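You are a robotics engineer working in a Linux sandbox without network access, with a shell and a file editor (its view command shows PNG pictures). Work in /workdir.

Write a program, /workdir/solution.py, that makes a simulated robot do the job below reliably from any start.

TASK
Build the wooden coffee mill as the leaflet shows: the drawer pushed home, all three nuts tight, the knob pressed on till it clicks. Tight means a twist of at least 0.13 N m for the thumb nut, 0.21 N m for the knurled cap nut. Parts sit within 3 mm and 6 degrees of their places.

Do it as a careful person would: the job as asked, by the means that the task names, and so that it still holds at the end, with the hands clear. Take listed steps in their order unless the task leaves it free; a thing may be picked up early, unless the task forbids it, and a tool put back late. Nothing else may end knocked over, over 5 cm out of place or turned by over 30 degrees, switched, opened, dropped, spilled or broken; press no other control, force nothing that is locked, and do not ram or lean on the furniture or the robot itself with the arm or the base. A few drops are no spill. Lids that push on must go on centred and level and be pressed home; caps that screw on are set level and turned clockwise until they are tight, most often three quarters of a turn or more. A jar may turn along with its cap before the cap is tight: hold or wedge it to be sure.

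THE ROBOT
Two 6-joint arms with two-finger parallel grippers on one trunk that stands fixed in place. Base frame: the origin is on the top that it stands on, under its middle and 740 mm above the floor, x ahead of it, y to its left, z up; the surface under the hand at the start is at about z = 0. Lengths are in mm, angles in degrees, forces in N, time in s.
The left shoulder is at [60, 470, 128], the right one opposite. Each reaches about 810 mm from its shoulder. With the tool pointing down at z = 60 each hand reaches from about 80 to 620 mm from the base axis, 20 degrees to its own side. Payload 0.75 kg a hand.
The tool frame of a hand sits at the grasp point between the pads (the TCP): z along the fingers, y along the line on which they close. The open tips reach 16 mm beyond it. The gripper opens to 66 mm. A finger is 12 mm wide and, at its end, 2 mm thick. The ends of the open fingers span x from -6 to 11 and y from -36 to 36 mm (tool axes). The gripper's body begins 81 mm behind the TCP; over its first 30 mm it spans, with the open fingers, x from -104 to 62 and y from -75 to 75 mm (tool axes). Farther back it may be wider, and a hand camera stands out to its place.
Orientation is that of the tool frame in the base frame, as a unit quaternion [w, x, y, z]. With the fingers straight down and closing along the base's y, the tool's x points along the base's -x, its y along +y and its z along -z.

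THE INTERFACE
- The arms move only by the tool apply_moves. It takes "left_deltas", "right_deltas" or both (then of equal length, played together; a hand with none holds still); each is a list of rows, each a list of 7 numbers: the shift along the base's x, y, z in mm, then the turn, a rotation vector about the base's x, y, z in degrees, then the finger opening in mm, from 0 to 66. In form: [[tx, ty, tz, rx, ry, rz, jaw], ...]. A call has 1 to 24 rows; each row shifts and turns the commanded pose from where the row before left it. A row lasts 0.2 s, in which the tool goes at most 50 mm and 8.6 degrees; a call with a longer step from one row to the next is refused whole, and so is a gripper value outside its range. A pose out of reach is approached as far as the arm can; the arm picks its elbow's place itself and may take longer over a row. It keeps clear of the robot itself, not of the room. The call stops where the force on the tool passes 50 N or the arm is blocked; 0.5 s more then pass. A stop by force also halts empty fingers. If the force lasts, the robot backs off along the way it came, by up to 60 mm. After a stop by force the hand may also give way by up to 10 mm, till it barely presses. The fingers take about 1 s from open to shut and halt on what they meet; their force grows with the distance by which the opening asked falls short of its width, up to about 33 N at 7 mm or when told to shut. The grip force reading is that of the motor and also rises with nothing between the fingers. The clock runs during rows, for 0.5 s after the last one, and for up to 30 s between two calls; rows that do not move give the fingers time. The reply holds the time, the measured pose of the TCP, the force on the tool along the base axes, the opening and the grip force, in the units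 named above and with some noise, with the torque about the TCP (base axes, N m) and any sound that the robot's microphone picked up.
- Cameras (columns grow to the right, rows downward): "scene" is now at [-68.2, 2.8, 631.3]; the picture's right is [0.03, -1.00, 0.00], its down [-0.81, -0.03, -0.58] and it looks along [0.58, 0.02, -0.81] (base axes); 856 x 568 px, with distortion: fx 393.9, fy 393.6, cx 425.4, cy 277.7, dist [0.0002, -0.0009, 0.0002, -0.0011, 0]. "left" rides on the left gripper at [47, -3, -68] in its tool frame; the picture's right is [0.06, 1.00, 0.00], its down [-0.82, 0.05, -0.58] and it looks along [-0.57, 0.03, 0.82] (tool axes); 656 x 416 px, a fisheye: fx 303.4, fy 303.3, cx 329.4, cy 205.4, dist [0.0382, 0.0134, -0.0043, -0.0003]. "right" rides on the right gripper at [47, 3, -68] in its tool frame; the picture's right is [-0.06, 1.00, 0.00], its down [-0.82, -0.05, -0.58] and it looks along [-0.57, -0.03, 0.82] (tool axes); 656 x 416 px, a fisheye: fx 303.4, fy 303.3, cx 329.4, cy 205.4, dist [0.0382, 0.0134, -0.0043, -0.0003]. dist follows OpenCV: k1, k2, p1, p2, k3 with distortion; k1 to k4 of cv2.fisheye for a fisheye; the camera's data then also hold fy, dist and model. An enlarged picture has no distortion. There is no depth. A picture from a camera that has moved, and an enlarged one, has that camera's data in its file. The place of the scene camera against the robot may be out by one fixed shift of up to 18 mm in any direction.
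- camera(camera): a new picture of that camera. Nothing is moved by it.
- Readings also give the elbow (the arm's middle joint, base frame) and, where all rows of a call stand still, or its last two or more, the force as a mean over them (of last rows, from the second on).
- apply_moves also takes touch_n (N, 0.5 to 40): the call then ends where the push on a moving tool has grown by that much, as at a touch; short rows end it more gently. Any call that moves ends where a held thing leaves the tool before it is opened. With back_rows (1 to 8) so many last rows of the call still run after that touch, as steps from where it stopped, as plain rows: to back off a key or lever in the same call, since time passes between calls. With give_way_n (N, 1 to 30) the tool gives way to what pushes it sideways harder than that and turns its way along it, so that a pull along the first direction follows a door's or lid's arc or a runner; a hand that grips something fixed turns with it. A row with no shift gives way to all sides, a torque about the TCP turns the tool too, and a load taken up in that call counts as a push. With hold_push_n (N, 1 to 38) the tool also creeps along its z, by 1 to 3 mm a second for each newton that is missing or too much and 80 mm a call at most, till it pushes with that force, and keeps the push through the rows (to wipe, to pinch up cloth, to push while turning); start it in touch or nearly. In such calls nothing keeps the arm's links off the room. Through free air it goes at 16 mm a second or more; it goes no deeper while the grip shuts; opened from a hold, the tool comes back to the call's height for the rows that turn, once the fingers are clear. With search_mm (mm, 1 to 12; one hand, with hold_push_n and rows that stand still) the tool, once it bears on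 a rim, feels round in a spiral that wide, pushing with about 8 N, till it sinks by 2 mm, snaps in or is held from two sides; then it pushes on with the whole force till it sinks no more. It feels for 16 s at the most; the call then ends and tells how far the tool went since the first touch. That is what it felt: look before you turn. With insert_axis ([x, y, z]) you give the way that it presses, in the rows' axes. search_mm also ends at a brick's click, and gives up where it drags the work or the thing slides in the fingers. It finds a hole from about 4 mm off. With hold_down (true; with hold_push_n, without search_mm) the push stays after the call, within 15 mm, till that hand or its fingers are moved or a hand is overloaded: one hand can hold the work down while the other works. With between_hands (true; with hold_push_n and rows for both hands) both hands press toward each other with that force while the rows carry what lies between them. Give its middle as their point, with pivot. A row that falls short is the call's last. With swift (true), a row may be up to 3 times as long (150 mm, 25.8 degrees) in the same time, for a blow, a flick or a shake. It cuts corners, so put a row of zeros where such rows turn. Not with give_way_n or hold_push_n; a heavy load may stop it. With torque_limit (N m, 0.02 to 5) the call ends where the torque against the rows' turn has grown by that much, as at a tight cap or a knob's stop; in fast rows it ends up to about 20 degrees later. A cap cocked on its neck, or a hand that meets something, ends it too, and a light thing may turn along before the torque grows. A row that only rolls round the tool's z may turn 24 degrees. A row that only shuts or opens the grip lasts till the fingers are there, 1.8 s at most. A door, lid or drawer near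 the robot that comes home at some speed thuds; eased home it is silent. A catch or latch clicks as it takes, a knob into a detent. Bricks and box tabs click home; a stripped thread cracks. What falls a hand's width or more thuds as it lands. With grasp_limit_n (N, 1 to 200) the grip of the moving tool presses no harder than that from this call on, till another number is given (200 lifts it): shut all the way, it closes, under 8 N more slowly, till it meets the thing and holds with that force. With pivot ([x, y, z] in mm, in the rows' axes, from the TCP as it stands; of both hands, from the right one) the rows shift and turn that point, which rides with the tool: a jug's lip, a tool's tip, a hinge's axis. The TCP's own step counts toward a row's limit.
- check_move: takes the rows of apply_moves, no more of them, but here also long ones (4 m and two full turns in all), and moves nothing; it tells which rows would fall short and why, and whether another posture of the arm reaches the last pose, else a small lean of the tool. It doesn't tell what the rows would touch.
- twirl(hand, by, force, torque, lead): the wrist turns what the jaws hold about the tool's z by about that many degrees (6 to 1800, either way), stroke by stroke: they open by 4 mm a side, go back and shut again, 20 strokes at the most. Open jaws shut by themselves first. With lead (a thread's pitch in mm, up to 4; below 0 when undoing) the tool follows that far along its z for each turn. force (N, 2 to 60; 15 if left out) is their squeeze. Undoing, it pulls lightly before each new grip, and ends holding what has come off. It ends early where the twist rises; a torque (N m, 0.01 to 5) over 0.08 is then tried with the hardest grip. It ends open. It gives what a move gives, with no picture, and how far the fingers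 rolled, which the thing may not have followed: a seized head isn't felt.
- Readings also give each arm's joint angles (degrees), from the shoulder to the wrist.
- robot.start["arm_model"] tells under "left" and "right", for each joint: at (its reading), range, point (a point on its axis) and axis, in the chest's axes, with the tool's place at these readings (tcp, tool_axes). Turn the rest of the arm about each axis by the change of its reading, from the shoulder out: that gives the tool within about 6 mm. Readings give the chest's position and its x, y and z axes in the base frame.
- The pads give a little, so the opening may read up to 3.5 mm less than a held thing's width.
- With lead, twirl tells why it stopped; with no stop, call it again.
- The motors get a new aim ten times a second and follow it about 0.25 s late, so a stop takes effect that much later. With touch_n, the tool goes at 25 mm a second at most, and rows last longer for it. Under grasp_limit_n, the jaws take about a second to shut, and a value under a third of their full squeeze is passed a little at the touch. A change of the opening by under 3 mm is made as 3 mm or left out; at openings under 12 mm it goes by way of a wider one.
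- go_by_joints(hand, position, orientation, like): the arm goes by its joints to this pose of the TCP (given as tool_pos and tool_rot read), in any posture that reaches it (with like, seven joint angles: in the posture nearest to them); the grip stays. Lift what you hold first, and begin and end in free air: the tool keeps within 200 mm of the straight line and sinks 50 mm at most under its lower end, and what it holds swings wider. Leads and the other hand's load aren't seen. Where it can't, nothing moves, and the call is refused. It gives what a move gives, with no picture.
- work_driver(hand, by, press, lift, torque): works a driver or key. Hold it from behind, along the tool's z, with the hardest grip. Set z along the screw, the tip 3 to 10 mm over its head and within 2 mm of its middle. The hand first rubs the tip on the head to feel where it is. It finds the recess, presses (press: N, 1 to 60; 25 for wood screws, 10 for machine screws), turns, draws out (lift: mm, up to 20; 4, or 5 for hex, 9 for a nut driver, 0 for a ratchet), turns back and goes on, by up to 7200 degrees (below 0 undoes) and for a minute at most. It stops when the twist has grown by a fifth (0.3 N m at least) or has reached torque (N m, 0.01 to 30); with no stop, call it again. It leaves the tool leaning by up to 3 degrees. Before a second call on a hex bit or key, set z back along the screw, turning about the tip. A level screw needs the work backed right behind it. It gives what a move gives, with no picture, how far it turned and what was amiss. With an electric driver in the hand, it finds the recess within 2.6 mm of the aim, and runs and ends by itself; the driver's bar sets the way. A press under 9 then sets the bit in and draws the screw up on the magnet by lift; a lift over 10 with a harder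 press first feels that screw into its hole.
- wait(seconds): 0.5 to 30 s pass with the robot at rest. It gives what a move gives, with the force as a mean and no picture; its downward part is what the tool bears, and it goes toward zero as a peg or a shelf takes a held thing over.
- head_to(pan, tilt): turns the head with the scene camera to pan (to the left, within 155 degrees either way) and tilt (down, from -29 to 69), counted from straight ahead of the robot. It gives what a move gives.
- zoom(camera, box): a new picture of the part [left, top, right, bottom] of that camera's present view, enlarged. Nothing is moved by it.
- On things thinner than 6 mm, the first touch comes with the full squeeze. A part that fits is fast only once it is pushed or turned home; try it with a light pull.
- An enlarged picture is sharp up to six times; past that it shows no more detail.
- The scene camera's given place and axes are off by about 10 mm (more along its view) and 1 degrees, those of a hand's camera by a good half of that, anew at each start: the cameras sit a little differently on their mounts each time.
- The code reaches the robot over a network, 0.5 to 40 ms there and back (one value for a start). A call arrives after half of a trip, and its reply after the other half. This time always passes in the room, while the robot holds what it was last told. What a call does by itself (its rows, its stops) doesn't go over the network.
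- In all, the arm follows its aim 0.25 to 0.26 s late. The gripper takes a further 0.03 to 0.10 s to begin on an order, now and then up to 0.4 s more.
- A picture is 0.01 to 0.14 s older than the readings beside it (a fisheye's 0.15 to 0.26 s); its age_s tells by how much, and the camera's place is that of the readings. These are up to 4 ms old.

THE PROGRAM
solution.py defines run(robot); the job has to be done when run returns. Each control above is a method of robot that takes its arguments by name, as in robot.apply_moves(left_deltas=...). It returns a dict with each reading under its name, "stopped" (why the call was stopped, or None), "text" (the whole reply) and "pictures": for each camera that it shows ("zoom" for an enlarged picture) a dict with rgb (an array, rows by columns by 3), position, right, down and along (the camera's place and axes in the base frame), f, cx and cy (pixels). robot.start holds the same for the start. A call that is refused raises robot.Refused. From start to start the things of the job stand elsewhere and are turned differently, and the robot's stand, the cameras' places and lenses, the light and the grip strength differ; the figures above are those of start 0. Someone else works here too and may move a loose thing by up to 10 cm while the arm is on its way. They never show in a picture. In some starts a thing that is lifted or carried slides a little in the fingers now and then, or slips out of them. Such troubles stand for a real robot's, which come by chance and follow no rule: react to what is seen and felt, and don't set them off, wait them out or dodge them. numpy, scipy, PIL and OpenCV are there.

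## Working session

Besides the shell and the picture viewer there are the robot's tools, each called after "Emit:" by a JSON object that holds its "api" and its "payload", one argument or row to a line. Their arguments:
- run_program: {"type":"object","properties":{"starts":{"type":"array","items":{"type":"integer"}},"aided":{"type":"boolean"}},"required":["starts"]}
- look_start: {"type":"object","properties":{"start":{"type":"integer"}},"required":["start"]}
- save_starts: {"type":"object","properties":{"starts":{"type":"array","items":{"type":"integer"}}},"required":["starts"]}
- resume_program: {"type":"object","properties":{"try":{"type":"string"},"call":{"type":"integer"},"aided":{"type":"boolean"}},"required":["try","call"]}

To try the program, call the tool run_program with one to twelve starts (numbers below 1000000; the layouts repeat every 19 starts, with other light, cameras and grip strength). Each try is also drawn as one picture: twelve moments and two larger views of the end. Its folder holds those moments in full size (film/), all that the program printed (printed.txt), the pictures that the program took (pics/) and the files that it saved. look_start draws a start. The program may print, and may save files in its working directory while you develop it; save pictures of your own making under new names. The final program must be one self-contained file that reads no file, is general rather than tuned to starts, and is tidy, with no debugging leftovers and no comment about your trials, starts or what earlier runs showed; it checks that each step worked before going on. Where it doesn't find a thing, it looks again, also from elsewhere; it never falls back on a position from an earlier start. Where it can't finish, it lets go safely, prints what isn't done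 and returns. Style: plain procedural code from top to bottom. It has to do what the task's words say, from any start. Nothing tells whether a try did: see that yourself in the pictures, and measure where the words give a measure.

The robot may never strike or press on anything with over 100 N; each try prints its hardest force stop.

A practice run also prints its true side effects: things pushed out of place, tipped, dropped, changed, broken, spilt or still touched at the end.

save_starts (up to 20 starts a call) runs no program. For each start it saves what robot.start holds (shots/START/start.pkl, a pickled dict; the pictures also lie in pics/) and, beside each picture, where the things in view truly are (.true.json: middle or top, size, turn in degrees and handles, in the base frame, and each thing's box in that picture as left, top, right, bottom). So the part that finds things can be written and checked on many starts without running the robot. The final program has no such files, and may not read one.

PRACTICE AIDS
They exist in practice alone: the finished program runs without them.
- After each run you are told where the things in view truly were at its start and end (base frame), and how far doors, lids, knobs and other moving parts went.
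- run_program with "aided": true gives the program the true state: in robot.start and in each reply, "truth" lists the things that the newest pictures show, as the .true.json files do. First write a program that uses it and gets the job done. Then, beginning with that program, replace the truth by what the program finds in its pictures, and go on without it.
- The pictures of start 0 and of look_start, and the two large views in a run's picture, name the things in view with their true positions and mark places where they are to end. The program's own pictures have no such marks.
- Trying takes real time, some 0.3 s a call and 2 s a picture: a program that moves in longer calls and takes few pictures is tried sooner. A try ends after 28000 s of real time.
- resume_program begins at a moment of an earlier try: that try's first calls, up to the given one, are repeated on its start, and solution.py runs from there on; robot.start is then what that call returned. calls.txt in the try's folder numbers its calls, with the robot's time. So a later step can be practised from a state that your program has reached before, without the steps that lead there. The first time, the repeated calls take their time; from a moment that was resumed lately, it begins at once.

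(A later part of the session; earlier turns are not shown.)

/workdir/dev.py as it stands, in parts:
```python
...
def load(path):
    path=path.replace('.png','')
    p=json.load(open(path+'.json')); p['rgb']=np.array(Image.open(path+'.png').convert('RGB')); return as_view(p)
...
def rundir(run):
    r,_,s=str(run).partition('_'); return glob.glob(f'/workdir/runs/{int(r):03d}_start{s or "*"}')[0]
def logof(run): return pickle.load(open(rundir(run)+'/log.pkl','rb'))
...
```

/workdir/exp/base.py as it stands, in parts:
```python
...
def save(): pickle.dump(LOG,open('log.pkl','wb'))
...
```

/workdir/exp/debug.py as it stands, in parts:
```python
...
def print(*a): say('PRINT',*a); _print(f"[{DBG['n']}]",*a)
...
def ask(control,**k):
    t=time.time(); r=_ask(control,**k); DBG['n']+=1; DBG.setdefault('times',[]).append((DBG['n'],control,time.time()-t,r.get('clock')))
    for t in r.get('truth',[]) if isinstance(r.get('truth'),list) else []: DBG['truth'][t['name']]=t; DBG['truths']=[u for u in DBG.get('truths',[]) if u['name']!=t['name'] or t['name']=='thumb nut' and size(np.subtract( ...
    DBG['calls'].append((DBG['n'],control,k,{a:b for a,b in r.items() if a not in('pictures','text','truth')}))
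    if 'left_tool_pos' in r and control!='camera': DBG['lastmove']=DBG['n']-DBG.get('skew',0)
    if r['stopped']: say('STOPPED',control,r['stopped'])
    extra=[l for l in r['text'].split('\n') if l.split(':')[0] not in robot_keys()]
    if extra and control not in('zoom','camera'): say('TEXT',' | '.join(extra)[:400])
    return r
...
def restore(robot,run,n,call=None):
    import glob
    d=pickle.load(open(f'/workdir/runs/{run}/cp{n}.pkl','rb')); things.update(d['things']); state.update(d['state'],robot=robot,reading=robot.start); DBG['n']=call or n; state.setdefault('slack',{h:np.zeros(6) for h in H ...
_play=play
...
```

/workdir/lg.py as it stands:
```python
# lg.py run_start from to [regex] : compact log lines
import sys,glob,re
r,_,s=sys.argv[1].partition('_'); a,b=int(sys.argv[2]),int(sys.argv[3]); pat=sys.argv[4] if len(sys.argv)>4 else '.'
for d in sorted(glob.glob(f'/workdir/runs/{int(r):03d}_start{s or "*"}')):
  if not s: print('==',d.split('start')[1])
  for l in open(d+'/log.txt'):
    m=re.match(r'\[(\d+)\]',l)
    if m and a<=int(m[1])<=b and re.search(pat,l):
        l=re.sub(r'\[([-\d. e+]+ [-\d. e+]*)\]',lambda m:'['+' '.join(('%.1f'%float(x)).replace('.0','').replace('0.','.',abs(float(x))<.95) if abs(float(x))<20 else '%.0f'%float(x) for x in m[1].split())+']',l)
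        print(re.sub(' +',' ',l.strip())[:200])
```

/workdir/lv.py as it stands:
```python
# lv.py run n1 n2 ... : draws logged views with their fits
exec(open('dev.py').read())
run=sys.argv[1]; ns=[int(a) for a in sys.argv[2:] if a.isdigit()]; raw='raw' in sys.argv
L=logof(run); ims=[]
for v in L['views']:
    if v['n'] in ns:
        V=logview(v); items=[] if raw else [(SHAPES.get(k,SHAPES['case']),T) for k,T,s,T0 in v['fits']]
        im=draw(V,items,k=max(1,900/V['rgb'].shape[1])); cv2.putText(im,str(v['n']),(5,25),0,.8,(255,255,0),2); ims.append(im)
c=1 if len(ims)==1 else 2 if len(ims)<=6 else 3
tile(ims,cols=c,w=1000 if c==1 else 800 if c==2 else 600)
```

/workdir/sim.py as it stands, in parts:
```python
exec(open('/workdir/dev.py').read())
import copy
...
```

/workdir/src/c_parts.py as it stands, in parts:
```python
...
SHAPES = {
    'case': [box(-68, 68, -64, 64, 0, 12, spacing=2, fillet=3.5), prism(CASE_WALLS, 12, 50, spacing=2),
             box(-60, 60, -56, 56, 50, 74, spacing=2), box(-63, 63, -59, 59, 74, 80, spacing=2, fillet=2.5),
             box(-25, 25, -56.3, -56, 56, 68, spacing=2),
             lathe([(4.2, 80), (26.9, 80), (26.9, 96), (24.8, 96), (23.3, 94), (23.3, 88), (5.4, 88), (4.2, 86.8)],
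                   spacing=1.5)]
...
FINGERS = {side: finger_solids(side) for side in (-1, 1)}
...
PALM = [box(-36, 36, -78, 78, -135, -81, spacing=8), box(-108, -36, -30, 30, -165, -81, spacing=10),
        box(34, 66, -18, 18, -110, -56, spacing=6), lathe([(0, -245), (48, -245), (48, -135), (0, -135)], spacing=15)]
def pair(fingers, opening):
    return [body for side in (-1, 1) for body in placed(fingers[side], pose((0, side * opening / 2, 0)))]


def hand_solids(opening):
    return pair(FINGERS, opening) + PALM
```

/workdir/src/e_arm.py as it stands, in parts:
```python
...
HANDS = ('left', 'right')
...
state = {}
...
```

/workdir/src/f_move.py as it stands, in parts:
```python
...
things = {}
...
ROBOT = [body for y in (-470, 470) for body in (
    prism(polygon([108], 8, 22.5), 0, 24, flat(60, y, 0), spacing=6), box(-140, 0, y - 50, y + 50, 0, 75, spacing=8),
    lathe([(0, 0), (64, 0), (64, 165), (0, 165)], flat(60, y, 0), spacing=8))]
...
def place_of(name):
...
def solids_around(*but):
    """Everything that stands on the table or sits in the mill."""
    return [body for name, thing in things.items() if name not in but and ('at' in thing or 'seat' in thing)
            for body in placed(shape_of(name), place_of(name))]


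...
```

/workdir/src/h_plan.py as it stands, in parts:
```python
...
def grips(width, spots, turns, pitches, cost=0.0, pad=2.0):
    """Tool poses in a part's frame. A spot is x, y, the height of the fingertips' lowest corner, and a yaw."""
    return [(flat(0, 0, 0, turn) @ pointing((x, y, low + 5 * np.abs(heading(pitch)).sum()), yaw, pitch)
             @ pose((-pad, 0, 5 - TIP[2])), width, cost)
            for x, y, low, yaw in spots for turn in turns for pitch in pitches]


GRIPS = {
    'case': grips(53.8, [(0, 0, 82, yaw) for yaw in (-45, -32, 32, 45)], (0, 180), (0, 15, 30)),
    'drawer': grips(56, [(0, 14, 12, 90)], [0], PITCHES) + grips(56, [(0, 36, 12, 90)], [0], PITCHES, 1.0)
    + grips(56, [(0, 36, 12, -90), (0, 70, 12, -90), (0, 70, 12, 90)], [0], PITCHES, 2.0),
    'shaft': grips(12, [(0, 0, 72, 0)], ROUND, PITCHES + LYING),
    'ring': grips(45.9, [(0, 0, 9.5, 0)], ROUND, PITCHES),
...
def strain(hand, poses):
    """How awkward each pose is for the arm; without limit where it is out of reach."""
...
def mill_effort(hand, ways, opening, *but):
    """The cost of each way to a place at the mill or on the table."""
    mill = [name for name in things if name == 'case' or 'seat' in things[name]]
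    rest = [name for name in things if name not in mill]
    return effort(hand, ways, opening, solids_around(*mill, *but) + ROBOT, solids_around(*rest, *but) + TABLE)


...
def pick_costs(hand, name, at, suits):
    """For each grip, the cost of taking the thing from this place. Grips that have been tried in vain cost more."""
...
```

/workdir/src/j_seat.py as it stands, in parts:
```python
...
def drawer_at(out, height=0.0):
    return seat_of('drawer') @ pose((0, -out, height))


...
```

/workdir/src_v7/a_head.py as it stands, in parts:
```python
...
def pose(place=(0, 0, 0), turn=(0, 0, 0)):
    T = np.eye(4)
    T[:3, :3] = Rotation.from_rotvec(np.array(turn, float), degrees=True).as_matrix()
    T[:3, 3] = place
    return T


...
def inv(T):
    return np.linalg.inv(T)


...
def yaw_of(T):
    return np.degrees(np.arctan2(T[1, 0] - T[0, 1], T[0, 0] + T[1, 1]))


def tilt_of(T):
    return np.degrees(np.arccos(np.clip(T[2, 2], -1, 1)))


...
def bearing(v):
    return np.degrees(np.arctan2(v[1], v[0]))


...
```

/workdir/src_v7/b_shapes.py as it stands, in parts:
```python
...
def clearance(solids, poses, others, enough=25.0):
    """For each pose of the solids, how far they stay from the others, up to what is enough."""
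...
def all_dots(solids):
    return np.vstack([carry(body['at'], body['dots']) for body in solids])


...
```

```bash
cd /workdir && python3 lg.py 31_2 81 87; python3 lg.py 31_2 168 184; python3 lg.py 31_2 262 294
```

```text
[81] move left 15 cmd [-181 331 104] got [-178 325 108] at [319 468 231] F [7.3 -.2 3.7] gap 66.0
[82] move right 24 cmd [41 452 -87] got [47 443 -78] at [365 -28 151] F [1 1.1 4.7] gap 66.0
[83] fit case share 0.37 moved [-.3 .2 .6 -.2 -.2 -.2] 0.5s
[84] move right 4 cmd [-9.3 19.4 -32] got [4.2 10.9 -3] at [369 -17 148] F [-1.8 -13.8 29] gap 66.0
[85] fit case share 0.37 moved [3.6 10.9 .7 .1 .1 -.5] 0.5s
[86] move right 5 cmd [-3.7 9.3 -3.4] got [.4 5.3 -.6] at [369 -11.7 148] F [-13.1 -28 25] gap 66.0
[87] PRINT Trying again, as the fingers do not get round the case.
[87] CHECKPOINT failed resume at 87 156.8
[168] move left 9 cmd [-25 64 -15.3] got [-21 59 -5] at [265 231 78] F [1.4 -.5 4.4] gap 0.0
[169] move left 5 cmd [-2.1 .6 -12] got [-2.1 .6 -10.7] at [263 232 67] F [1.2 -1.4 4.9] gap 0.0
[170] move left 5 cmd [1.9 1.7 -11.9] got [1.8 2.9 -12.8] at [265 235 54] F [2.1 -.8 4.5] gap 0.0
[171] move left 5 cmd [-2.6 -3.6 -11.3] got [-1.8 -3.8 -11.5] at [263 231 43] F [1.2 -.5 4] gap 0.0
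[172] move left 4 cmd [1.5 2.1 -3.2] got [.4 .4 -3.5] at [264 231 39] F [.5 -2.4 4.4] gap 0.0
[173] move left 3 cmd [.9 1.4 -1.1] got [-.1 2.6 -1.2] at [263 234 38] F [1.4 -2.2 3.1] gap 0.0
[174] move left 5 cmd [4.8 -10.5 3.8] got [2.7 -6.4 1.3] at [266 228 39] F [-4.6 6.2 .3] gap 0.0
[175] move left 5 cmd [1.9 -5.4 -1.2] got [2.3 -5.4 -2.5] at [268 222 37] F [-4.9 7 -.6] gap 0.0
[176] move left 5 cmd [1.9 -5.8 1.2] got [1.2 -6 1.3] at [270 216 38] F [-5.8 7.5 .7] gap 0.0
[177] move left 5 cmd [3.5 -5 -.1] got [2.8 -4.6 .4] at [272 212 38] F [-4.9 7.5 0] gap 0.0
[178] move left 5 cmd [2.5 -5.5 -.6] got [3.1 -5 -.4] at [275 207 38] F [-5.5 7.2 .7] gap 0.0
[179] move left 5 cmd [1.6 -5.9 -.2] got [1.4 -5.9 -1] at [277 201 37] F [-6.6 8.4 2.5] gap 0.0
[180] move left 5 cmd [2.4 -5.3 .7] got [1.8 -4.6 1.2] at [279 196 38] F [-7.4 9.5 .9] gap 0.0
[181] move left 4 cmd [1.4 -3.2 -.5] got [1.5 -4.3 .7] at [280 192 39] F [-7.3 9.1 3.8] gap 0.0
[182] move left 3 cmd [-9.2 22 2.6] got [-7.2 17.4 -3.1] at [273 209 36] F [5.4 -8.6 -2.4] gap 0.0
[183] move left 9 cmd [2.1 -2.1 67] got [-.4 1.4 65] at [273 211 101] F [-.5 .4 -6.4] gap 0.0
[184] move left 8 cmd [-17.8 -14.7 22] got [-12 -15.2 30] at [261 195 130] F [5.3 -7.6 -.1] gap 0.0
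[262] move left 5 cmd [.9 1.5 -25] got [-1.8 3 -25] at [320 102 205] F [6.2 -12.1 2.2] gap 45.1
[263] move left 5 cmd [2.1 -3.5 -36] got [1.6 -1.7 -24] at [321 100 181] F [.1 -1.1 3.3] gap 45.1
[264] move left 5 cmd [-1.8 -1.2 -25] got [-1.9 -.9 -25] at [319 99 155] F [0 -1.8 3] gap 45.1
[265] move left 5 cmd [2.7 1.6 -15.9] got [2.8 .3 -16.7] at [322 100 139] F [.1 -1.8 4.1] gap 45.1
[266] move left 4 cmd [-2.7 -.4 -4.2] got [-2.4 .2 -4] at [320 100 135] F [1.2 -2.3 3.1] gap 45.1
[268] fit ring share 0.48 moved [0 -0 -0 -0 -0 .9] 0.3s
[268] fit mix share 0.47 moved [-.4 -.2 .2 -.1 .4 .1] 0.5s
[269] move left 4 cmd [1.9 .9 -3.6] got [1.4 .8 -2.2] at [321 101 132] F [-.2 -2.3 2.3] gap 45.1
[270] move left 3 cmd [-.6 -1.1 -2.4] got [.6 -.7 -2.4] at [322 100 130] F [.9 -1.5 3.3] gap 45.1
[271] move left 5 cmd [-0 .7 -6.2] got [-1 .2 -7.2] at [321 100 123] F [.4 -1.8 3.2] gap 45.1
[272] move left 5 cmd [.1 -.4 -5.3] got [1.6 -1.5 -.3] at [322 99 122] F [1.3 -4.8 13.5] gap 45.1
[273] move left 5 cmd [-2 1.5 -5.5] got [0 -0 0] at [322 99 122] F [.3 -1.5 14.8] gap 45.1
[276] fit ring share 0.51 moved [-0 0 0 0 .1 -.1] 0.3s
[276] fit mix share 0.49 moved [-.3 .8 .1 .2 .1 .1] 0.5s
[276] rel [.9 -1.7 7.5 -.5 -.4 -.9]
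[276] CHECKPOINT perched resume at 274 435.9
[277] move left 3 cmd [.3 -1 23] got [-0 -.7 14.8] at [322 99 137] F [.5 .6 -7.7] gap 45.1
[278] move left 6 cmd [-2.4 5.7 94] got [-1.6 2.9 94] at [320 101 231] F [.3 -.3 -5.6] gap 45.1
[280] fit ring share 0.52 moved [-0 0 -0 -0 0 -.4] 0.2s
[280] fit mix share 0.43 moved [-.5 -1.1 -.6 -.1 0 .1] 0.3s
[281] move left 5 cmd [-.3 -1.6 -34] got [.3 -.8 -23] at [320 101 208] F [3.7 -6.1 2.9] gap 45.1
[282] move left 5 cmd [.4 -1.6 -32] got [.5 -2.6 -27] at [321 98 181] F [.6 -1.3 3.1] gap 45.1
[283] move left 5 cmd [-.1 2.4 -25] got [-.8 1 -27] at [320 99 154] F [.6 -1.5 2.9] gap 45.1
[284] move left 5 cmd [.7 1.4 -14.9] got [.3 1.6 -13.1] at [321 101 141] F [1.6 -2.2 3.3] gap 45.1
[285] move left 5 cmd [-.8 -.9 -5.9] got [-.8 1 -6.1] at [320 102 135] F [-.4 -1.6 3.2] gap 45.1
[287] fit ring share 0.47 moved [-0 -0 0 -0 0 1] 0.3s
[287] fit mix share 0.48 moved [.2 .3 -.1 .1 .2 0] 0.4s
[288] move left 4 cmd [1.2 -1.2 -3.6] got [1.5 -.9 -4.2] at [321 101 131] F [-.3 0 1.8] gap 45.1
[289] move left 5 cmd [-.2 -.3 -5.9] got [.3 -.4 -5.5] at [322 100 125] F [.5 -1.3 4.2] gap 45.1
[290] move left 5 cmd [-1.3 -.5 -5.9] got [.6 -1.4 -3.2] at [322 99 122] F [2.5 -4.3 9] gap 45.1
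[291] move left 5 cmd [-.8 2 -5.3] got [-.2 .1 .3] at [322 99 122] F [2.5 -3.7 14.5] gap 45.1
[294] fit ring share 0.50 moved [-0 0 0 .1 0 .1] 0.3s
[294] fit mix share 0.49 moved [-.4 .4 -.1 .1 .1 -.2] 0.4s
[294] rel [.9 -1.4 7.5 -.4 -.5 -.2]
[294] CHECKPOINT perched resume at 292 455.6
```

```bash
cd /workdir && python3 lg.py 31_2 324 335; python3 lg.py 31_4 484 498;  python3 lg.py 31_4 536 547 'fit|nut'; python3 lg.py 31_4 200 330 'rel \['; python3 lv.py 31_4 492 493 543 545
```

```text
[324] move left 4 cmd [-.1 -.2 -3.1] got [1.2 -1 -1.5] at [241 269 27] F [-2.2 .2 12] gap 45.1
[325] move left 4 cmd [-1.9 .2 -2.9] got [.2 -.5 -.3] at [241 269 27] F [-1.7 2.8 21] gap 45.1
[328] move left 3 cmd [0 0 0] got [-.1 .5 -.1] at [241 270 27] F [-1.4 3.5 -.4] gap 55.2
[329] move left 7 cmd [-8.6 4.5 45] got [-9.3 5.8 41] at [231 275 67] F [.3 -1.5 -7] gap 55.2
[330] move left 9 cmd [42 -100 168] got [44 -104 172] at [276 172 239] F [-4.7 7.1 -5.8] gap 55.2
[331] move left 3 cmd [0 0 0] got [-.2 -.2 0] at [275 172 239] F [-4.3 6.4 -4.6] gap 66.0
[332] fit mix share 0.40 moved [0 -.5 -.5 .3 -0 0] 1.2s
[332] fit mix share 0.40 moved [0 -.5 -.5 .3 -0 0] 1.8s
[333] move left 7 cmd [114 73 -83] got [111 72 -84] at [387 244 156] F [-8.8 5.6 -3.6] gap 66.0
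[334] fit ring share 0.00 moved [0 0 0 0 0 0] 0.0s
[335] move left 9 cmd [-115 -75 24] got [-112 -75 22] at [275 169 178] F [6 -7.1 1] gap 66.0
[484] roll -326 q [-74 36 57 .8 88 -162] at [189 8.4 165] F [0.3, -0.1, -1.6] T [0.15, -0.06, -0.02] 34.6 0.1
[486] fit mix share 0.39 moved [.3 .9 .2 .1 -0 -.9] 0.4s
[486] fit thumb nut share 0.42 moved [.1 -.6 .4 .5 .2 3.3] 0.3s
[486] nut [.1 -.6 1 .5 .2 3.3]
[486] off [-.5 -.4 -.7 -0 .1 -0]
[487] move left 3 cmd [0 0 0] got [.6 -.3 1] at [190 8.1 166] F [-.9 .8 1] gap 21.7 {'grasp_limit_n': 15}
[488] STOPPED apply_moves stopped in row 13 (left hand): the torque grew by the amount asked; the commanded pose is now the measured one
[488] TEXT stopped in row 13 (left hand): the torque grew by the amount asked; the commanded pose is now the measured one
[489] roll 326 q [-74 36 57 1.1 88 90] at [195 9.4 166] F [-1.2, 2.7, 0.1] T [-0.06, 0.09, -0.02] 18.2 16.3
[490] move left 3 cmd [0 0 0] got [0 0 0] at [195 9.4 166] F [-1.8 5.4 -3.6] gap 34.6
[491] roll -253 q [-75 36 57 .7 88 -162] at [186 6.2 167] F [0.2, -6.1, 0.4] T [0.07, 0.02, -0.09] 33.8 0.0
[493] fit mix share 0.04 moved [4.9 -4.6 -.1 -0 0 -.6] 1.0s
[493] PRINT Trying again, as the case is not where it was.
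[493] CHECKPOINT failed resume at 491 724.1
[494] move left 8 cmd [.6 -.4 49] got [9.3 3.5 53] at [195 9.7 220] F [-4.3 14.3 -5.9] gap 34.6
[495] move left 18 cmd [117 460 5.7] got [126 459 8] at [320 469 228] F [7.2 .5 4.5] gap 34.6
[496] move right 15 cmd [-136 366 -8.3] got [-134 366 -12] at [186 -104 219] F [-2 -9.1 -3.7] gap 66.1
[497] fit mix share 0.31 moved [22 -22 -.5 -.2 .1 -7.1] 2.5s
[497] fit mix share 0.31 moved [22 -22 -.5 -.2 .1 -7.1] 2.8s
[498] move right 15 cmd [133 -366 3] got [134 -365 7.5] at [320 -469 227] F [8.4 0 2.2] gap 66.1
[543] fit mix share 0.05 moved [-11.2 -17.2 1.5 -.1 -0 -.7] 0.8s
[545] fit mix share 0.05 moved [-26 20 -.3 0 -0 -16.9] 2.3s
[545] fit mix share 0.12 moved [-62 41 .7 -.1 0 2.3] 2.4s
[547] fit mix share 0.11 moved [-18.8 9 .1 .1 0 -15.2] 2.4s
[547] fit mix share 0.14 moved [-57 46 -.4 .1 0 -15.2] 2.5s
[234] rel [.9 -.9 7.3 .4 -.2 .4]
[257] rel [.4 -.6 7.2 .4 -.1 1]
[277] rel [-.5 -1.4 7.5 -.6 -.1 .2]
```

```bash
cd /workdir && python3 lg.py 31_14 70 136 'slide|aside|relay|PRINT|mix'; cat > cp.py <<'E'
exec(open('/workdir/dev.py').read())
import copy
def say(*a): print(*a)
def checkpoint(*a): pass
def at_cp(run,n):
    d=pickle.load(open(rundir(run)+f'/cp{n}.pkl','rb')); things.clear(); state.clear(); things.update(d['things']); state.update(d['state'])
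    state['reading']=[c[3] for c in logof(run)['calls'] if c[0]<=n and 'left_tool_pos' in c[3]][-1]
def plot(extra=(),out='m.png'):
    im=np.full((900,1300,3),255,np.uint8); P=lambda p:(int(650-p[1]),int(700-p[0]))
    cv2.polylines(im,[np.array([P(p) for p in state['table'][:,0]])],True,(0,200,0))
    for c,S in [((0,0,0),solids_around()+ROBOT)]+[((255,0,0),e) for e in extra]:
        for p in all_dots(S): cv2.circle(im,P(p),0,c)
    for n in things:
        if 'at' in things[n]: cv2.putText(im,n,P(place_of(n)[:3,3]+[0,-20,0]),0,.5,(0,0,255))
    Image.fromarray(im).resize((975,675),Image.LANCZOS).save(out)
E
cat > an31.py <<'E'
exec(open('cp.py').read())
at_cp('31_14',135); print(place_of('case')[:3,3],yaw_of(place_of('case')),place_of('drawer')[:3,3],yaw_of(place_of('drawer')))
for h in HANDS: print(h,pick_costs(h,'drawer',place_of('drawer'),lambda g:True))
outward = -place_of('case')[:3, 1]
for h in HANDS:
    ends=np.array([drawer_at(32)@g[0] for g in GRIPS['drawer']]); ways=np.stack([pose(b)@ends for b in [0*Z,35*outward,70*outward,75*outward+25*Z]],1)
    print(h,strain(h,ways).max(1),mill_effort(h,ways,64,'drawer'))
plot()
E
python3 an31.py
```

```text
[71] PRINT survey off: ['leaflet 12', 'drawer 6', 'hopper 6', 'crank 6', 'wheel 7', 'collar 8', 'thumb nut 2 6', 'shaft 6', 'block 7'] case [-4.8 -2.5 -.6] 163 s
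[71] aside wheel 1.4290578693691725 ['right']
[92] slide [210 60] -0.60151059478261 3.3942325631900223 ['left']
[112] fit mix share 0.31 moved [-17.2 10.1 -.6 .2 .3 -45] 1.2s
[112] fit mix share 0.31 moved [-17.2 10.1 -.7 .2 .3 -45] 1.3s
[112] PRINT Trying again, as the case has not followed the hand all the way.
[114] fit mix share 0.30 moved [-.1 -.4 -.5 .3 .2 -.1] 1.3s
[114] fit mix share 0.30 moved [-.1 -.4 -.5 .3 .2 -.1] 1.1s
[114] slide [210 60] 0.48271749887488363 3.555896189726381 ['right']
[135] fit mix share 0.27 moved [8.4 -5.6 -2.9 -.1 -.3 -18.1] 1.4s
[135] fit mix share 0.28 moved [8.4 -5.6 -2.8 -.1 -.3 -18.1] 1.3s
[135] relay drawer inf inf 0 0
[135] PRINT Trying again, as no grip brings the drawer into the mill.
[217.62  56.33  -2.83] -16.84134641749683 [  33.41 -154.4    -1.46] -102.04435769644094
left [inf inf inf inf inf inf inf inf inf inf inf inf inf inf inf inf inf inf inf inf inf inf inf inf inf inf inf inf inf inf]
right [0.28 0.41 0.83 1.22 1.97 3.68 1.24 1.39 1.78 2.21 2.93 5.09 2.12 2.31 2.64 3.12 3.87 5.99 2.16 2.32 2.72 3.13 3.95 5.77 2.18 2.37 2.7  3.21 5.55  inf]
left [2.89 1.46  inf 1.9   inf  inf 1.45 1.4   inf 1.83  inf  inf 0.23  inf 0.3   inf 1.21 2.96 0.   1.9  0.3   inf 1.23 3.04 1.28 1.3  2.87 1.72  inf  inf] [inf inf inf inf inf inf inf inf inf inf inf inf inf inf inf inf inf inf inf inf inf inf inf inf inf inf inf inf inf inf]
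right [0.   0.29 0.28 4.31  inf  inf 0.   0.5  0.28  inf 3.4   inf  inf  inf  inf  inf  inf  inf  inf  inf  inf  inf  inf  inf 0.    inf 0.28  inf 2.65  inf] [inf inf inf inf inf inf inf inf inf inf inf inf inf inf inf inf inf inf inf inf inf inf inf inf inf inf inf inf inf inf]
```

```bash
cd /workdir && cat > an31.py <<'E'
exec(open('cp.py').read())
at_cp('31_2',87)
posts=SHAPES['case'][-2:]
L=logof('31_2')
for v in L['views']:
    if v['n'] in (83,85):
        T=inv(v['fits'][0][1])@v['tool']; print(T[:3,3],bearing(-T[:3,0]),180-tilt_of(T),[round(float(clearance([b],T[None],SHAPES['case'])[0])) for b in hand_solids(66)])
for yaw in (0,20,26,32,45):
    for g,w,c in grips(53.8,[(0,0,82,yaw)],[0],(0,15,22,30)):
        P=np.array([g@pose(-b*Z) for b in (0,20,40,60)]); print(yaw,round(180-tilt_of(g)),clearance(pair(FINGERS,66),P,posts).round(),clearance(PALM,P,posts).round())
E
python3 an31.py
```

```text
[ 29.2   20.9  150.65] -147.74988112517818 30.242632228661734 [25, 25, 25, 25, 25, 25, 1, 1, 1, 2, 15, 25, 25, 25, 25, 25]
[ 28.67  21.61 147.1 ] -148.74184291334 31.884810228234244 [25, 25, 25, 25, 25, 25, 2, -1, 0, 1, 11, 25, 25, 25, 25, 25]
0 0 [25. 25. 25. 25.] [-2. 18. 25. 25.]
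0 15 [25. 25. 25. 25.] [-2.  7. 25. 25.]
0 22 [25. 25. 25. 25.] [ 2.  7. 23. 25.]
0 30 [25. 25. 25. 25.] [ 5. 15. 25. 25.]
20 0 [13. 16. 22. 25.] [-2. 17. 25. 25.]
20 15 [10. 10. 13. 15.] [-1.  8. 25. 25.]
20 22 [ 9. 10. 10. 11.] [ 3. 10. 25. 25.]
20 30 [ 9.  9. 10. 10.] [ 8. 18. 25. 25.]
26 0 [ 8. 13. 18. 24.] [ 1. 17. 25. 25.]
26 15 [ 5.  6.  9. 11.] [ 3.  9. 25. 25.]
26 22 [4. 6. 6. 7.] [ 5. 13. 25. 25.]
26 30 [4. 4. 4. 6.] [11. 21. 25. 25.]
32 0 [ 5.  9. 14. 20.] [ 5. 18. 25. 25.]
32 15 [1. 3. 5. 8.] [ 6. 12. 25. 25.]
32 22 [1. 2. 3. 3.] [ 9. 17. 25. 25.]
32 30 [1. 1. 1. 2.] [12. 24. 25. 25.]
45 0 [-4.  4.  9. 13.] [11. 20. 25. 25.]
45 15 [-5. -3.  0.  4.] [16. 22. 25. 25.]
45 22 [-3. -3. -3. -4.] [16. 25. 25. 25.]
45 30 [-3. -3. -3. -4.] [15. 25. 25. 25.]
```

```bash
cd /workdir && cat > an31.py <<'E'
exec(open('cp.py').read())
posts=SHAPES['case'][-2:]
for yaw in (0,12,20,27):
    out=[]
    for p in (-40,-30,-15,0,15,25,35,45):
        g=grips(53.8,[(0,0,86,yaw)],[0],[p])[0][0]
        P=np.array([g@pose(-b*Z) for b in (0,20,40,60)]); out.append(f"{p}: {clearance(pair(FINGERS,66),P,posts).min():.0f}/{clearance(PALM,P,SHAPES['case']).min():.0f}")
    print(yaw,' | '.join(out))
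E
python3 an31.py; python3 lg.py 31_0 0 2000 'SEAT|rel \[|twists|pressed|contact|bar |STOPPED|PRINT' | cut -c1-100
```

```text
0 -40: 25/11 | -30: 25/12 | -15: 25/15 | 0: 25/2 | 15: 25/-3 | 25: 25/4 | 35: 25/8 | 45: 25/11
12 -40: 16/11 | -30: 16/12 | -15: 16/16 | 0: 19/2 | 15: 16/-2 | 25: 16/4 | 35: 16/9 | 45: 16/12
20 -40: 9/13 | -30: 9/13 | -15: 9/15 | 0: 13/1 | 15: 10/-1 | 25: 9/5 | 35: 9/11 | 45: 9/13
27 -40: 4/14 | -30: 4/14 | -15: 4/15 | 0: 7/3 | 15: 5/3 | 25: 4/8 | 35: 4/14 | 45: 4/15
[80] PRINT survey off: ['leaflet 11', 'drawer 8', 'hopper 7', 'collar 7', 'thumb nut 1 6', 'thumb nu
[106] PRINT Trying again, as the drawer is not where it was.
[113] SEAT drawer 0.01 [.1 -7.4 0 -.3 0 -.1]
[116] SEAT drawer 0.01 [1 -37 -.6 -.4 -0 -0]
[120] SEAT drawer 0.19 [-.1 -.6 -.2 -.1 .1 0]
[124] SEAT drawer 0.02 [.2 -4.2 -.2 -0 -0 -0]
[202] SEAT drawer 0.4 [1.5 .1 -.4 .1 .1 .3]
[226] rel [.2 -.3 .6 -.1 -0 -0]
[233] SEAT shaft 0.41 [-.4 .4 .6 -.2 -.1 -.7]
[262] rel [.3 -.5 .5 -.1 .1 -.1]
[270] SEAT ring 0.62 [-.8 0 .5 .1 -0 -.9]
[305] rel [.3 -.9 .6 .1 -.2 0]
[313] SEAT hopper 0.47 [-.6 -.9 .8 -.2 .1 -0]
[343] rel [-.1 -.3 -.5 .2 .4 -1]
[350] SEAT bridge 0.35 [-.5 -0 -.1 -.7 .5 .6]
[402] rel [-.1 .7 6.3 -.6 -.1 -0] held [-3.5 .1 17] 178.56209605892246
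[444] STOPPED apply_moves stopped in row 15 (right hand): the torque grew by the amount asked; the c
[460] twists [0 .1 .1 .2 .4]
[467] SEAT thumb nut 1 0.42 [-.9 .9 .5 -.7 -.3 20]
[514] rel [-.2 -.2 6.5 0 -.2 -0] held [-1.1 .1 18] 179.14977227283612
[553] STOPPED apply_moves stopped in row 15 (right hand): the torque grew by the amount asked; the c
[562] twists [0 .4]
[569] SEAT thumb nut 2 0.47 [0 -.5 .7 -.3 -0 5.3]
[599] rel [.3 -.7 .3 -.7 -.2 -0]
[606] SEAT collar 0.54 [-.7 .2 -.1 .6 .2 -4.8]
[635] rel [-0 -.5 -.6 1 .7 -0]
[642] SEAT wheel 0.36 [-.4 0 -.5 .1 -.4 9.8]
[667] rel [-0 .1 -.1 -.5 .2 .1]
[674] SEAT crank 0.24 [-.7 -.1 -.4 .6 .1 3.6]
[701] rel [-.7 .6 5.6 -0 .2 0] held [-.3 .1 18.1] 179.37785703370415
[701] bar 6.250301664221096 [-59 14.6 112 -96 45 -14.4] 70.0
[747] STOPPED apply_moves stopped in row 15 (right hand): the torque grew by the amount asked; the c
[768] twists [0 .1 .1 .2 .3 .3 .3 .4 .4 .5]
[779] SEAT cap nut 0.36 [.2 .6 -1.3 -.4 -.1 -1.5]
[848] rel [-.1 .2 1 -.6 -.4 0]
[876] contact [-.5 -.9 .7 .5 .3 -.3]
[877] pressed 4 [-.1 .2 0 -0 -0 0]
[917] SEAT knob 0.51 [-.2 0.9 1.5 -.4 -.2 -0]
[918] PRINT real time 1958 {'camera': (99, 95), 'apply_moves': (602, 1415), 'zoom': (176, 187), 'hea
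```

```bash
cd /workdir && wc -l src/* && ls runs | tail -20
```

```text
    76 src/a_head.py
   183 src/b_shapes.py
    97 src/c_parts.py
   140 src/d_fit.py
   173 src/e_arm.py
   165 src/f_move.py
   175 src/g_look.py
   125 src/h_plan.py
    97 src/h_spots.py
   244 src/h_zfind.py
   101 src/i_pick.py
   263 src/j_seat.py
   230 src/k_nuts.py
   144 src/l_place.py
  2213 total
025_start10
026_start10
027_start10
028_start10
029_start0
029_start1
029_start2
029_start3
029_start4
029_start5
029_start6
029_start7
029_start8
029_start9
030_start13
030_start8
031_start0
031_start14
031_start2
031_start4
```

```bash
cd /workdir && cat src/j_seat.py
```

```text
# ---------------------------------------------------------------- putting parts into the mill
# Each part's guide, its seat in the guide's frame, and the heights over the seat from which the hand looks.

CRANK_YAW = 60.0
SEATS = {
    'drawer': ('case', flat(0, -56, 12), ()),
    'shaft': ('case', flat(0, 0, 81, CRANK_YAW), (32, 14)),
    'ring': ('case', flat(0, 0, 88), (114, 18)),
    'hopper': ('case', flat(0, 0, 80), (122, 34)),
    'bridge': ('case', flat(0, 0, 136), (68, 39)),
    'thumb nut 1': ('case', flat(POSTS[0], 0, 146), (36, 17)),
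    'thumb nut 2': ('case', flat(POSTS[1], 0, 146), (36, 17)),
    'collar': ('shaft', flat(0, 0, 65), (62,)),
    'wheel': ('shaft', flat(0, 0, 78), (52,)),
    'crank': ('shaft', flat(0, 0, 88), (46, 29)),
    'cap nut': ('shaft', flat(0, 0, 101.2), (36, 17)),
    'knob': ('crank', flat(CRANK_ARM, 0, 9), (42, 23)),
}


def seat_of(name):
    guide, seat, _ = SEATS[name]
    return place_of(guide) @ seat


def in_case(at):
    return inv(place_of('case')) @ at


def mill_solids():
    """The case with the large parts that sit in it, in its own frame, and everything else that may hide them."""
    names = [name for name in ('drawer', 'hopper', 'bridge') if name in state['done']]
    solids = SHAPES['case'] + [body for name in names for body in placed(shape_of(name), things[name]['seat'])]
    return solids, all_but('case', *names)


def all_but(*names):
    return [body for name in things if name not in names and not missing([name])
            for body in placed(shape_of(name), place_of(name))]


def see_mill(views, within=8):
    """Corrects the belief of where the case stands."""
    solids, others = mill_solids()
    at, _ = fit_near(solids, [place_of('case')], views[0], within, (8, 8, 2, 0.4, 0.4, 4), others)
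    at, share = refine(solids, at, views, (2, 2, 2, 0.4, 0.4, 1), others, (0.8, 0.5, 0.4))
    if share < 0.12:
        raise Failed('the case is not where it was')
    note_place('case', at=at)


def find_mill():
    """Finds the case again, where it may have been shifted and turned."""
    case = place_of('case')
    poses = spun(flat(*case[:2, 3], 0, yaw_of(case)), sorted(range(-42, 43, 7), key=abs))
    for hand in lookouts(carry(case, 70 * Z), 250, 4, (15, 0, 30)):
        solids, others = mill_solids()
        view = hand_view(hand)
        at, share = max((fit_near(solids, poses, view, within, (30, 30, 2, 0.4, 0.4, 10), others) for within in (35, 120)),
                        key=lambda fit: fit[1])
        if share > ENOUGH:
            return note_place('case', at=at)
    raise Failed('the case is nowhere to be seen')


def see_seated(name, view, spread=(1, 1, 0.2, 0.5, 0.5, 6), within=2.0, yaws=(0,)):
    at, share = fit_near(shape_of(name), spun(place_of(name), yaws), view, within, spread, all_but(name))
    if share > 0.12:
        note_place(name, seat=in_case(at))
    return share


def sight(hand, name):
    """Looks at the held part and at where it is to go."""
    guide = SEATS[name][0]
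    points = dots_of(name)
    if guide != 'case':
        points = np.vstack([points, carry(seat_of(name), [[0, 0, -10], [0, 0, 20]])])
    close, whole = hand_view(hand, points, 10), hand_view(hand)
    see_in_hand(hand, name, close, 3)
    see_mill([whole, close])
    if guide != 'case':
        see_seated(guide, close)


def lower_onto(hand, name, planned, lowest=0.0):
    """Lines the held part up over its seat and lowers it. Returns how high over the seat it has got to."""
    def aim(height):
        return lifted(tool_for(name, alike(name, seat_of(name), planned)), height)

    heights = SEATS[name][2]
    travel(hand, aim(heights[0] + 3))
    for height in heights:
        creep(hand, aim(height), -Z, 4.0, 25.0)
        sight(hand, name)
    creep(hand, aim(heights[-1] - 3), -Z, 2.0)
    settle(hand, aim(heights[-1] - 3))
    return lowest + creep(hand, aim(lowest), -Z, longest=6.0)


def height_of(name):
    """How high a part is over its seat."""
    return carry(inv(seat_of(name)), place_of(name)[:3, 3])[2]


def drawer_at(out, height=0.0):
    return seat_of('drawer') @ pose((0, -out, height))


def plan_for(name, at):
    """The best way to bring a part from this place into the mill."""
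    if name == 'drawer':
        outward = -place_of('case')[:3, 1]
        return best_grip(name, at, drawer_at(32)[None], [0 * Z, 35 * outward, 70 * outward, 75 * outward + 25 * Z],
                         lambda grip: grip[1, 0] < 0)
    backs = [height * Z for height in np.linspace(3, SEATS[name][2][0] + 6, 4)]
    return best_grip(name, at, turned_ways(name, seat_of(name)), backs,
                     lambda grip: 'nut' not in name or grip[2, 2] < -0.999, carry(place_of('case'), 110 * Z))


def plan_relay(name, onward):
    """The best way to set a part down elsewhere. onward gives the cost of going on from a place."""
    at = place_of(name)
    spots, tight = free_spots(name)
    far = from_shoulders(spots)
    giver = from_shoulders(at[:3, 3]).argmin()
    plans = [(np.inf,)]
    for taker in np.argsort(from_shoulders(seat_of(name)[:3, 3] if name == 'drawer' else state['work place'][:3, 3])):
        costs = (tight + np.linalg.norm(spots - at[:3, 3], axis=1) / 400 + beyond(far[giver], 480, 645)
                 + beyond(far[taker], 470, 555) + beyond(-far.min(0), -260, -180))
        for _ in range(3):
            spot = spots[costs.argmin()]
            if costs.min() >= min(plan[0] for plan in plans) - 2:
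                break
            turns = (0,) if things[name]['kind'] not in PERIOD else range(0, PERIOD[things[name]['kind']], 60)
            goals = [turned_ways(name, flat(*spot, yaw_of(at) + turn)) for turn in turns]
            if tilt_of(at) > 20:
                goals += [nudge(at, [*(spot - at[:3, 3])[:2], 0, 0, 0, turn])[None] for turn in range(0, 360, 60)]
            for ways in goals:
                cost, *plan = best_grip(name, at, ways, [3 * Z, 30 * Z, 60 * Z])
                if cost + costs.min() < min(plan[0] for plan in plans):
                    plans.append((cost + costs.min() + onward(plan[-1]), *plan))
            costs[np.linalg.norm(spots - spot, axis=1) < 60] = np.inf
    return min(plans, key=lambda plan: plan[0])


def take(name):
    """Takes a part up so that it can go into the mill, if need be by way of another place on the table."""
    plan = plan_for(name, place_of(name))
    if plan[0] > 8:
        cost, hand, grip, width, at = (*plan_relay(name, lambda at: plan_for(name, at)[0]), 0, 0, 0, 0)[:5]
        say('relay', name, plan[0], cost, hand, at)
        if cost + (10 if name == 'shaft' else 2) < plan[0]:
            pick(hand, name, grip, width)
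            set_down(hand, name, at)
            plan = plan_for(name, place_of(name))
    if plan[0] == np.inf:
        raise Failed(f'no grip brings the {name} into the mill')
    cost, hand, grip, width, goal = plan
    say('=====', name, cost, hand, 'pitch', 180 - tilt_of(grip))
    pick(hand, name, grip, width)
    return hand, goal


def look_at_seat(name):
    """Looks from the side whether a part is at its seat or over it. Returns its pose, if it is."""
    seat = inv(place_of('case')) @ seat_of(name)
    dots = carry(seat, all_dots(shape_of(name)))
    yaws = FACETS.get(things[name]['kind'], {'shaft': range(-30, 30, 10), 'crank': range(-9, 10, 3)}.get(name, [0]))
    shifts = np.arange(0, 90, 1.5)[:, None] * -Y if name == 'drawer' else np.arange(0, 22, 1.5)[:, None] * Z
    spread = (0.7, 3, 0.7, 1, 1, 1) if name == 'drawer' else (0.7, 0.7, 3, 3, 3, 10)
    for hand in lookouts(carry(place_of('case'), dots[dots[:, 2] > dots[:, 2].max() - 20].mean(0)), 180, 4, (36, 24, 12)):
        close = hand_view(hand, carry(place_of('case'), dots), 22)
        see_mill([hand_view(hand), close], 15)
        poses = [place_of('case') @ pose(shift) @ T for shift in shifts for T in spun(seat, yaws)]
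        at, share = fit_among(shape_of(name), poses, close, 0.8, spread, all_but(name))
        say('SEAT', name, round(share, 2), gap(np.eye(4), inv(seat_of(name)) @ at))
        if share > ENOUGH:
            return at


def check_seat(name):
    """Makes sure that a part is home. If it isn't, notes where it has stuck."""
    at = look_at_seat(name)
    if at is None:
        note_place(name)
        raise Failed(f'the {name} is not at its seat')
    miss = gap(np.eye(4), inv(seat_of(name)) @ at)
    short = -miss[1] if name == 'drawer' else miss[2]
    if short > (2.0 if name == 'drawer' else 3.5) or size(miss[3:5]) > 6:
        note_place(name, **({'seat': in_case(at)} if name in FASTENED else {'at': at}))
        raise Failed(f'the {name} is not home')
    note_place(name, seat=in_case(seat_of(name) @ flat(0, 0, 0, miss[5] * (name in ('shaft', 'crank')))))


ENGAGED = {'shaft': 3, 'ring': 3, 'hopper': 8, 'bridge': 10, 'collar': 12, 'wheel': 4, 'crank': 5, 'knob': 11}
FASTENED = ('drawer', 'thumb nut 1', 'thumb nut 2', 'cap nut', 'knob')


def slide_on(name):
    hand, goal = take(name)
    for _ in range(3):
        lower_onto(hand, name, goal)
        sight(hand, name)
        say('rel', gap(seat_of(name), alike(name, place_of(name), seat_of(name))))
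        if height_of(name) < ENGAGED[name]:
            break
        checkpoint('perched')
        rise(hand, 12)
    else:
        raise Failed(f'the {name} does not go on')
    let_go(hand, name, seat=in_case(alike(name, seat_of(name), place_of(name))))
    back_off(hand, 30)


def fingertips(hand, point, backs, pitches=PITCHES):
    """The easiest pose with the shut fingertips at this point, coming in through these shifts, and its cost."""
    poses = np.array([pointing(point, yaw, pitch) @ pose(-TIP) for yaw in ROUND for pitch in pitches])
    costs = mill_effort(hand, np.stack([pose(back) @ poses for back in backs], 1), 0.0)
    return costs.min(), hand, poses[costs.argmin()]


def drawer_out():
    return -carry(inv(seat_of('drawer')), place_of('drawer')[:3, 3])[1]


def put_drawer():
    hand, _ = take('drawer')
    travel(hand, tool_for('drawer', drawer_at(112, 22)))
    for _ in range(3):
        sight(hand, 'drawer')
        glide(hand, tool_for('drawer', drawer_at(102, 6)), 5.0)
        sight(hand, 'drawer')
        inward = place_of('case')[:3, 1]
        settle(hand, tool_for('drawer', drawer_at(96, 4.5)), Z, 1.2)
        creep(hand, tool_for('drawer', drawer_at(95.5, -1.5)), -Z, give=4.0)
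        creep(hand, tool_for('drawer', drawer_at(80, -1)), inward, 3.0, 6.0, 5.0)
        sight(hand, 'drawer')
        if drawer_out() < 89:
            break
        glide(hand, tool_for('drawer', drawer_at(108, 3)), 5.0)
    else:
        raise Failed('the drawer does not go into its opening')
    creep(hand, tool_for('drawer', drawer_at(32)), inward, 3.0)
    sight(hand, 'drawer')
    let_go(hand, 'drawer', seat=in_case(drawer_at(drawer_out())))
    rise(hand, 40)


def push_drawer():
    inward, out = place_of('case')[:3, 1], drawer_out()
    before = carry(drawer_at(out), (0, -56, 9))
    cost, hand, T = min((fingertips(hand, before, [0 * Z, 40 * Z, 5 * inward]) for hand in HANDS), key=lambda plan: plan[0])
    if cost == np.inf:
        raise Failed('no hand gets in front of the drawer')
    free = clearance(pair(FINGERS, 0), T[None], placed(SHAPES['drawer'], drawer_at(out)))[0]
    park(other(hand))
    state['jaw'][hand] = 0
    travel(hand, lifted(T, 40))
    creep(hand, T, -Z)
    creep(hand, pose((1.15 * free + out + 7) * inward) @ T, inward, longest=6.0)
    glide(hand, pose(-20 * inward) @ tool_now(hand))
    rise(hand, 60)
```

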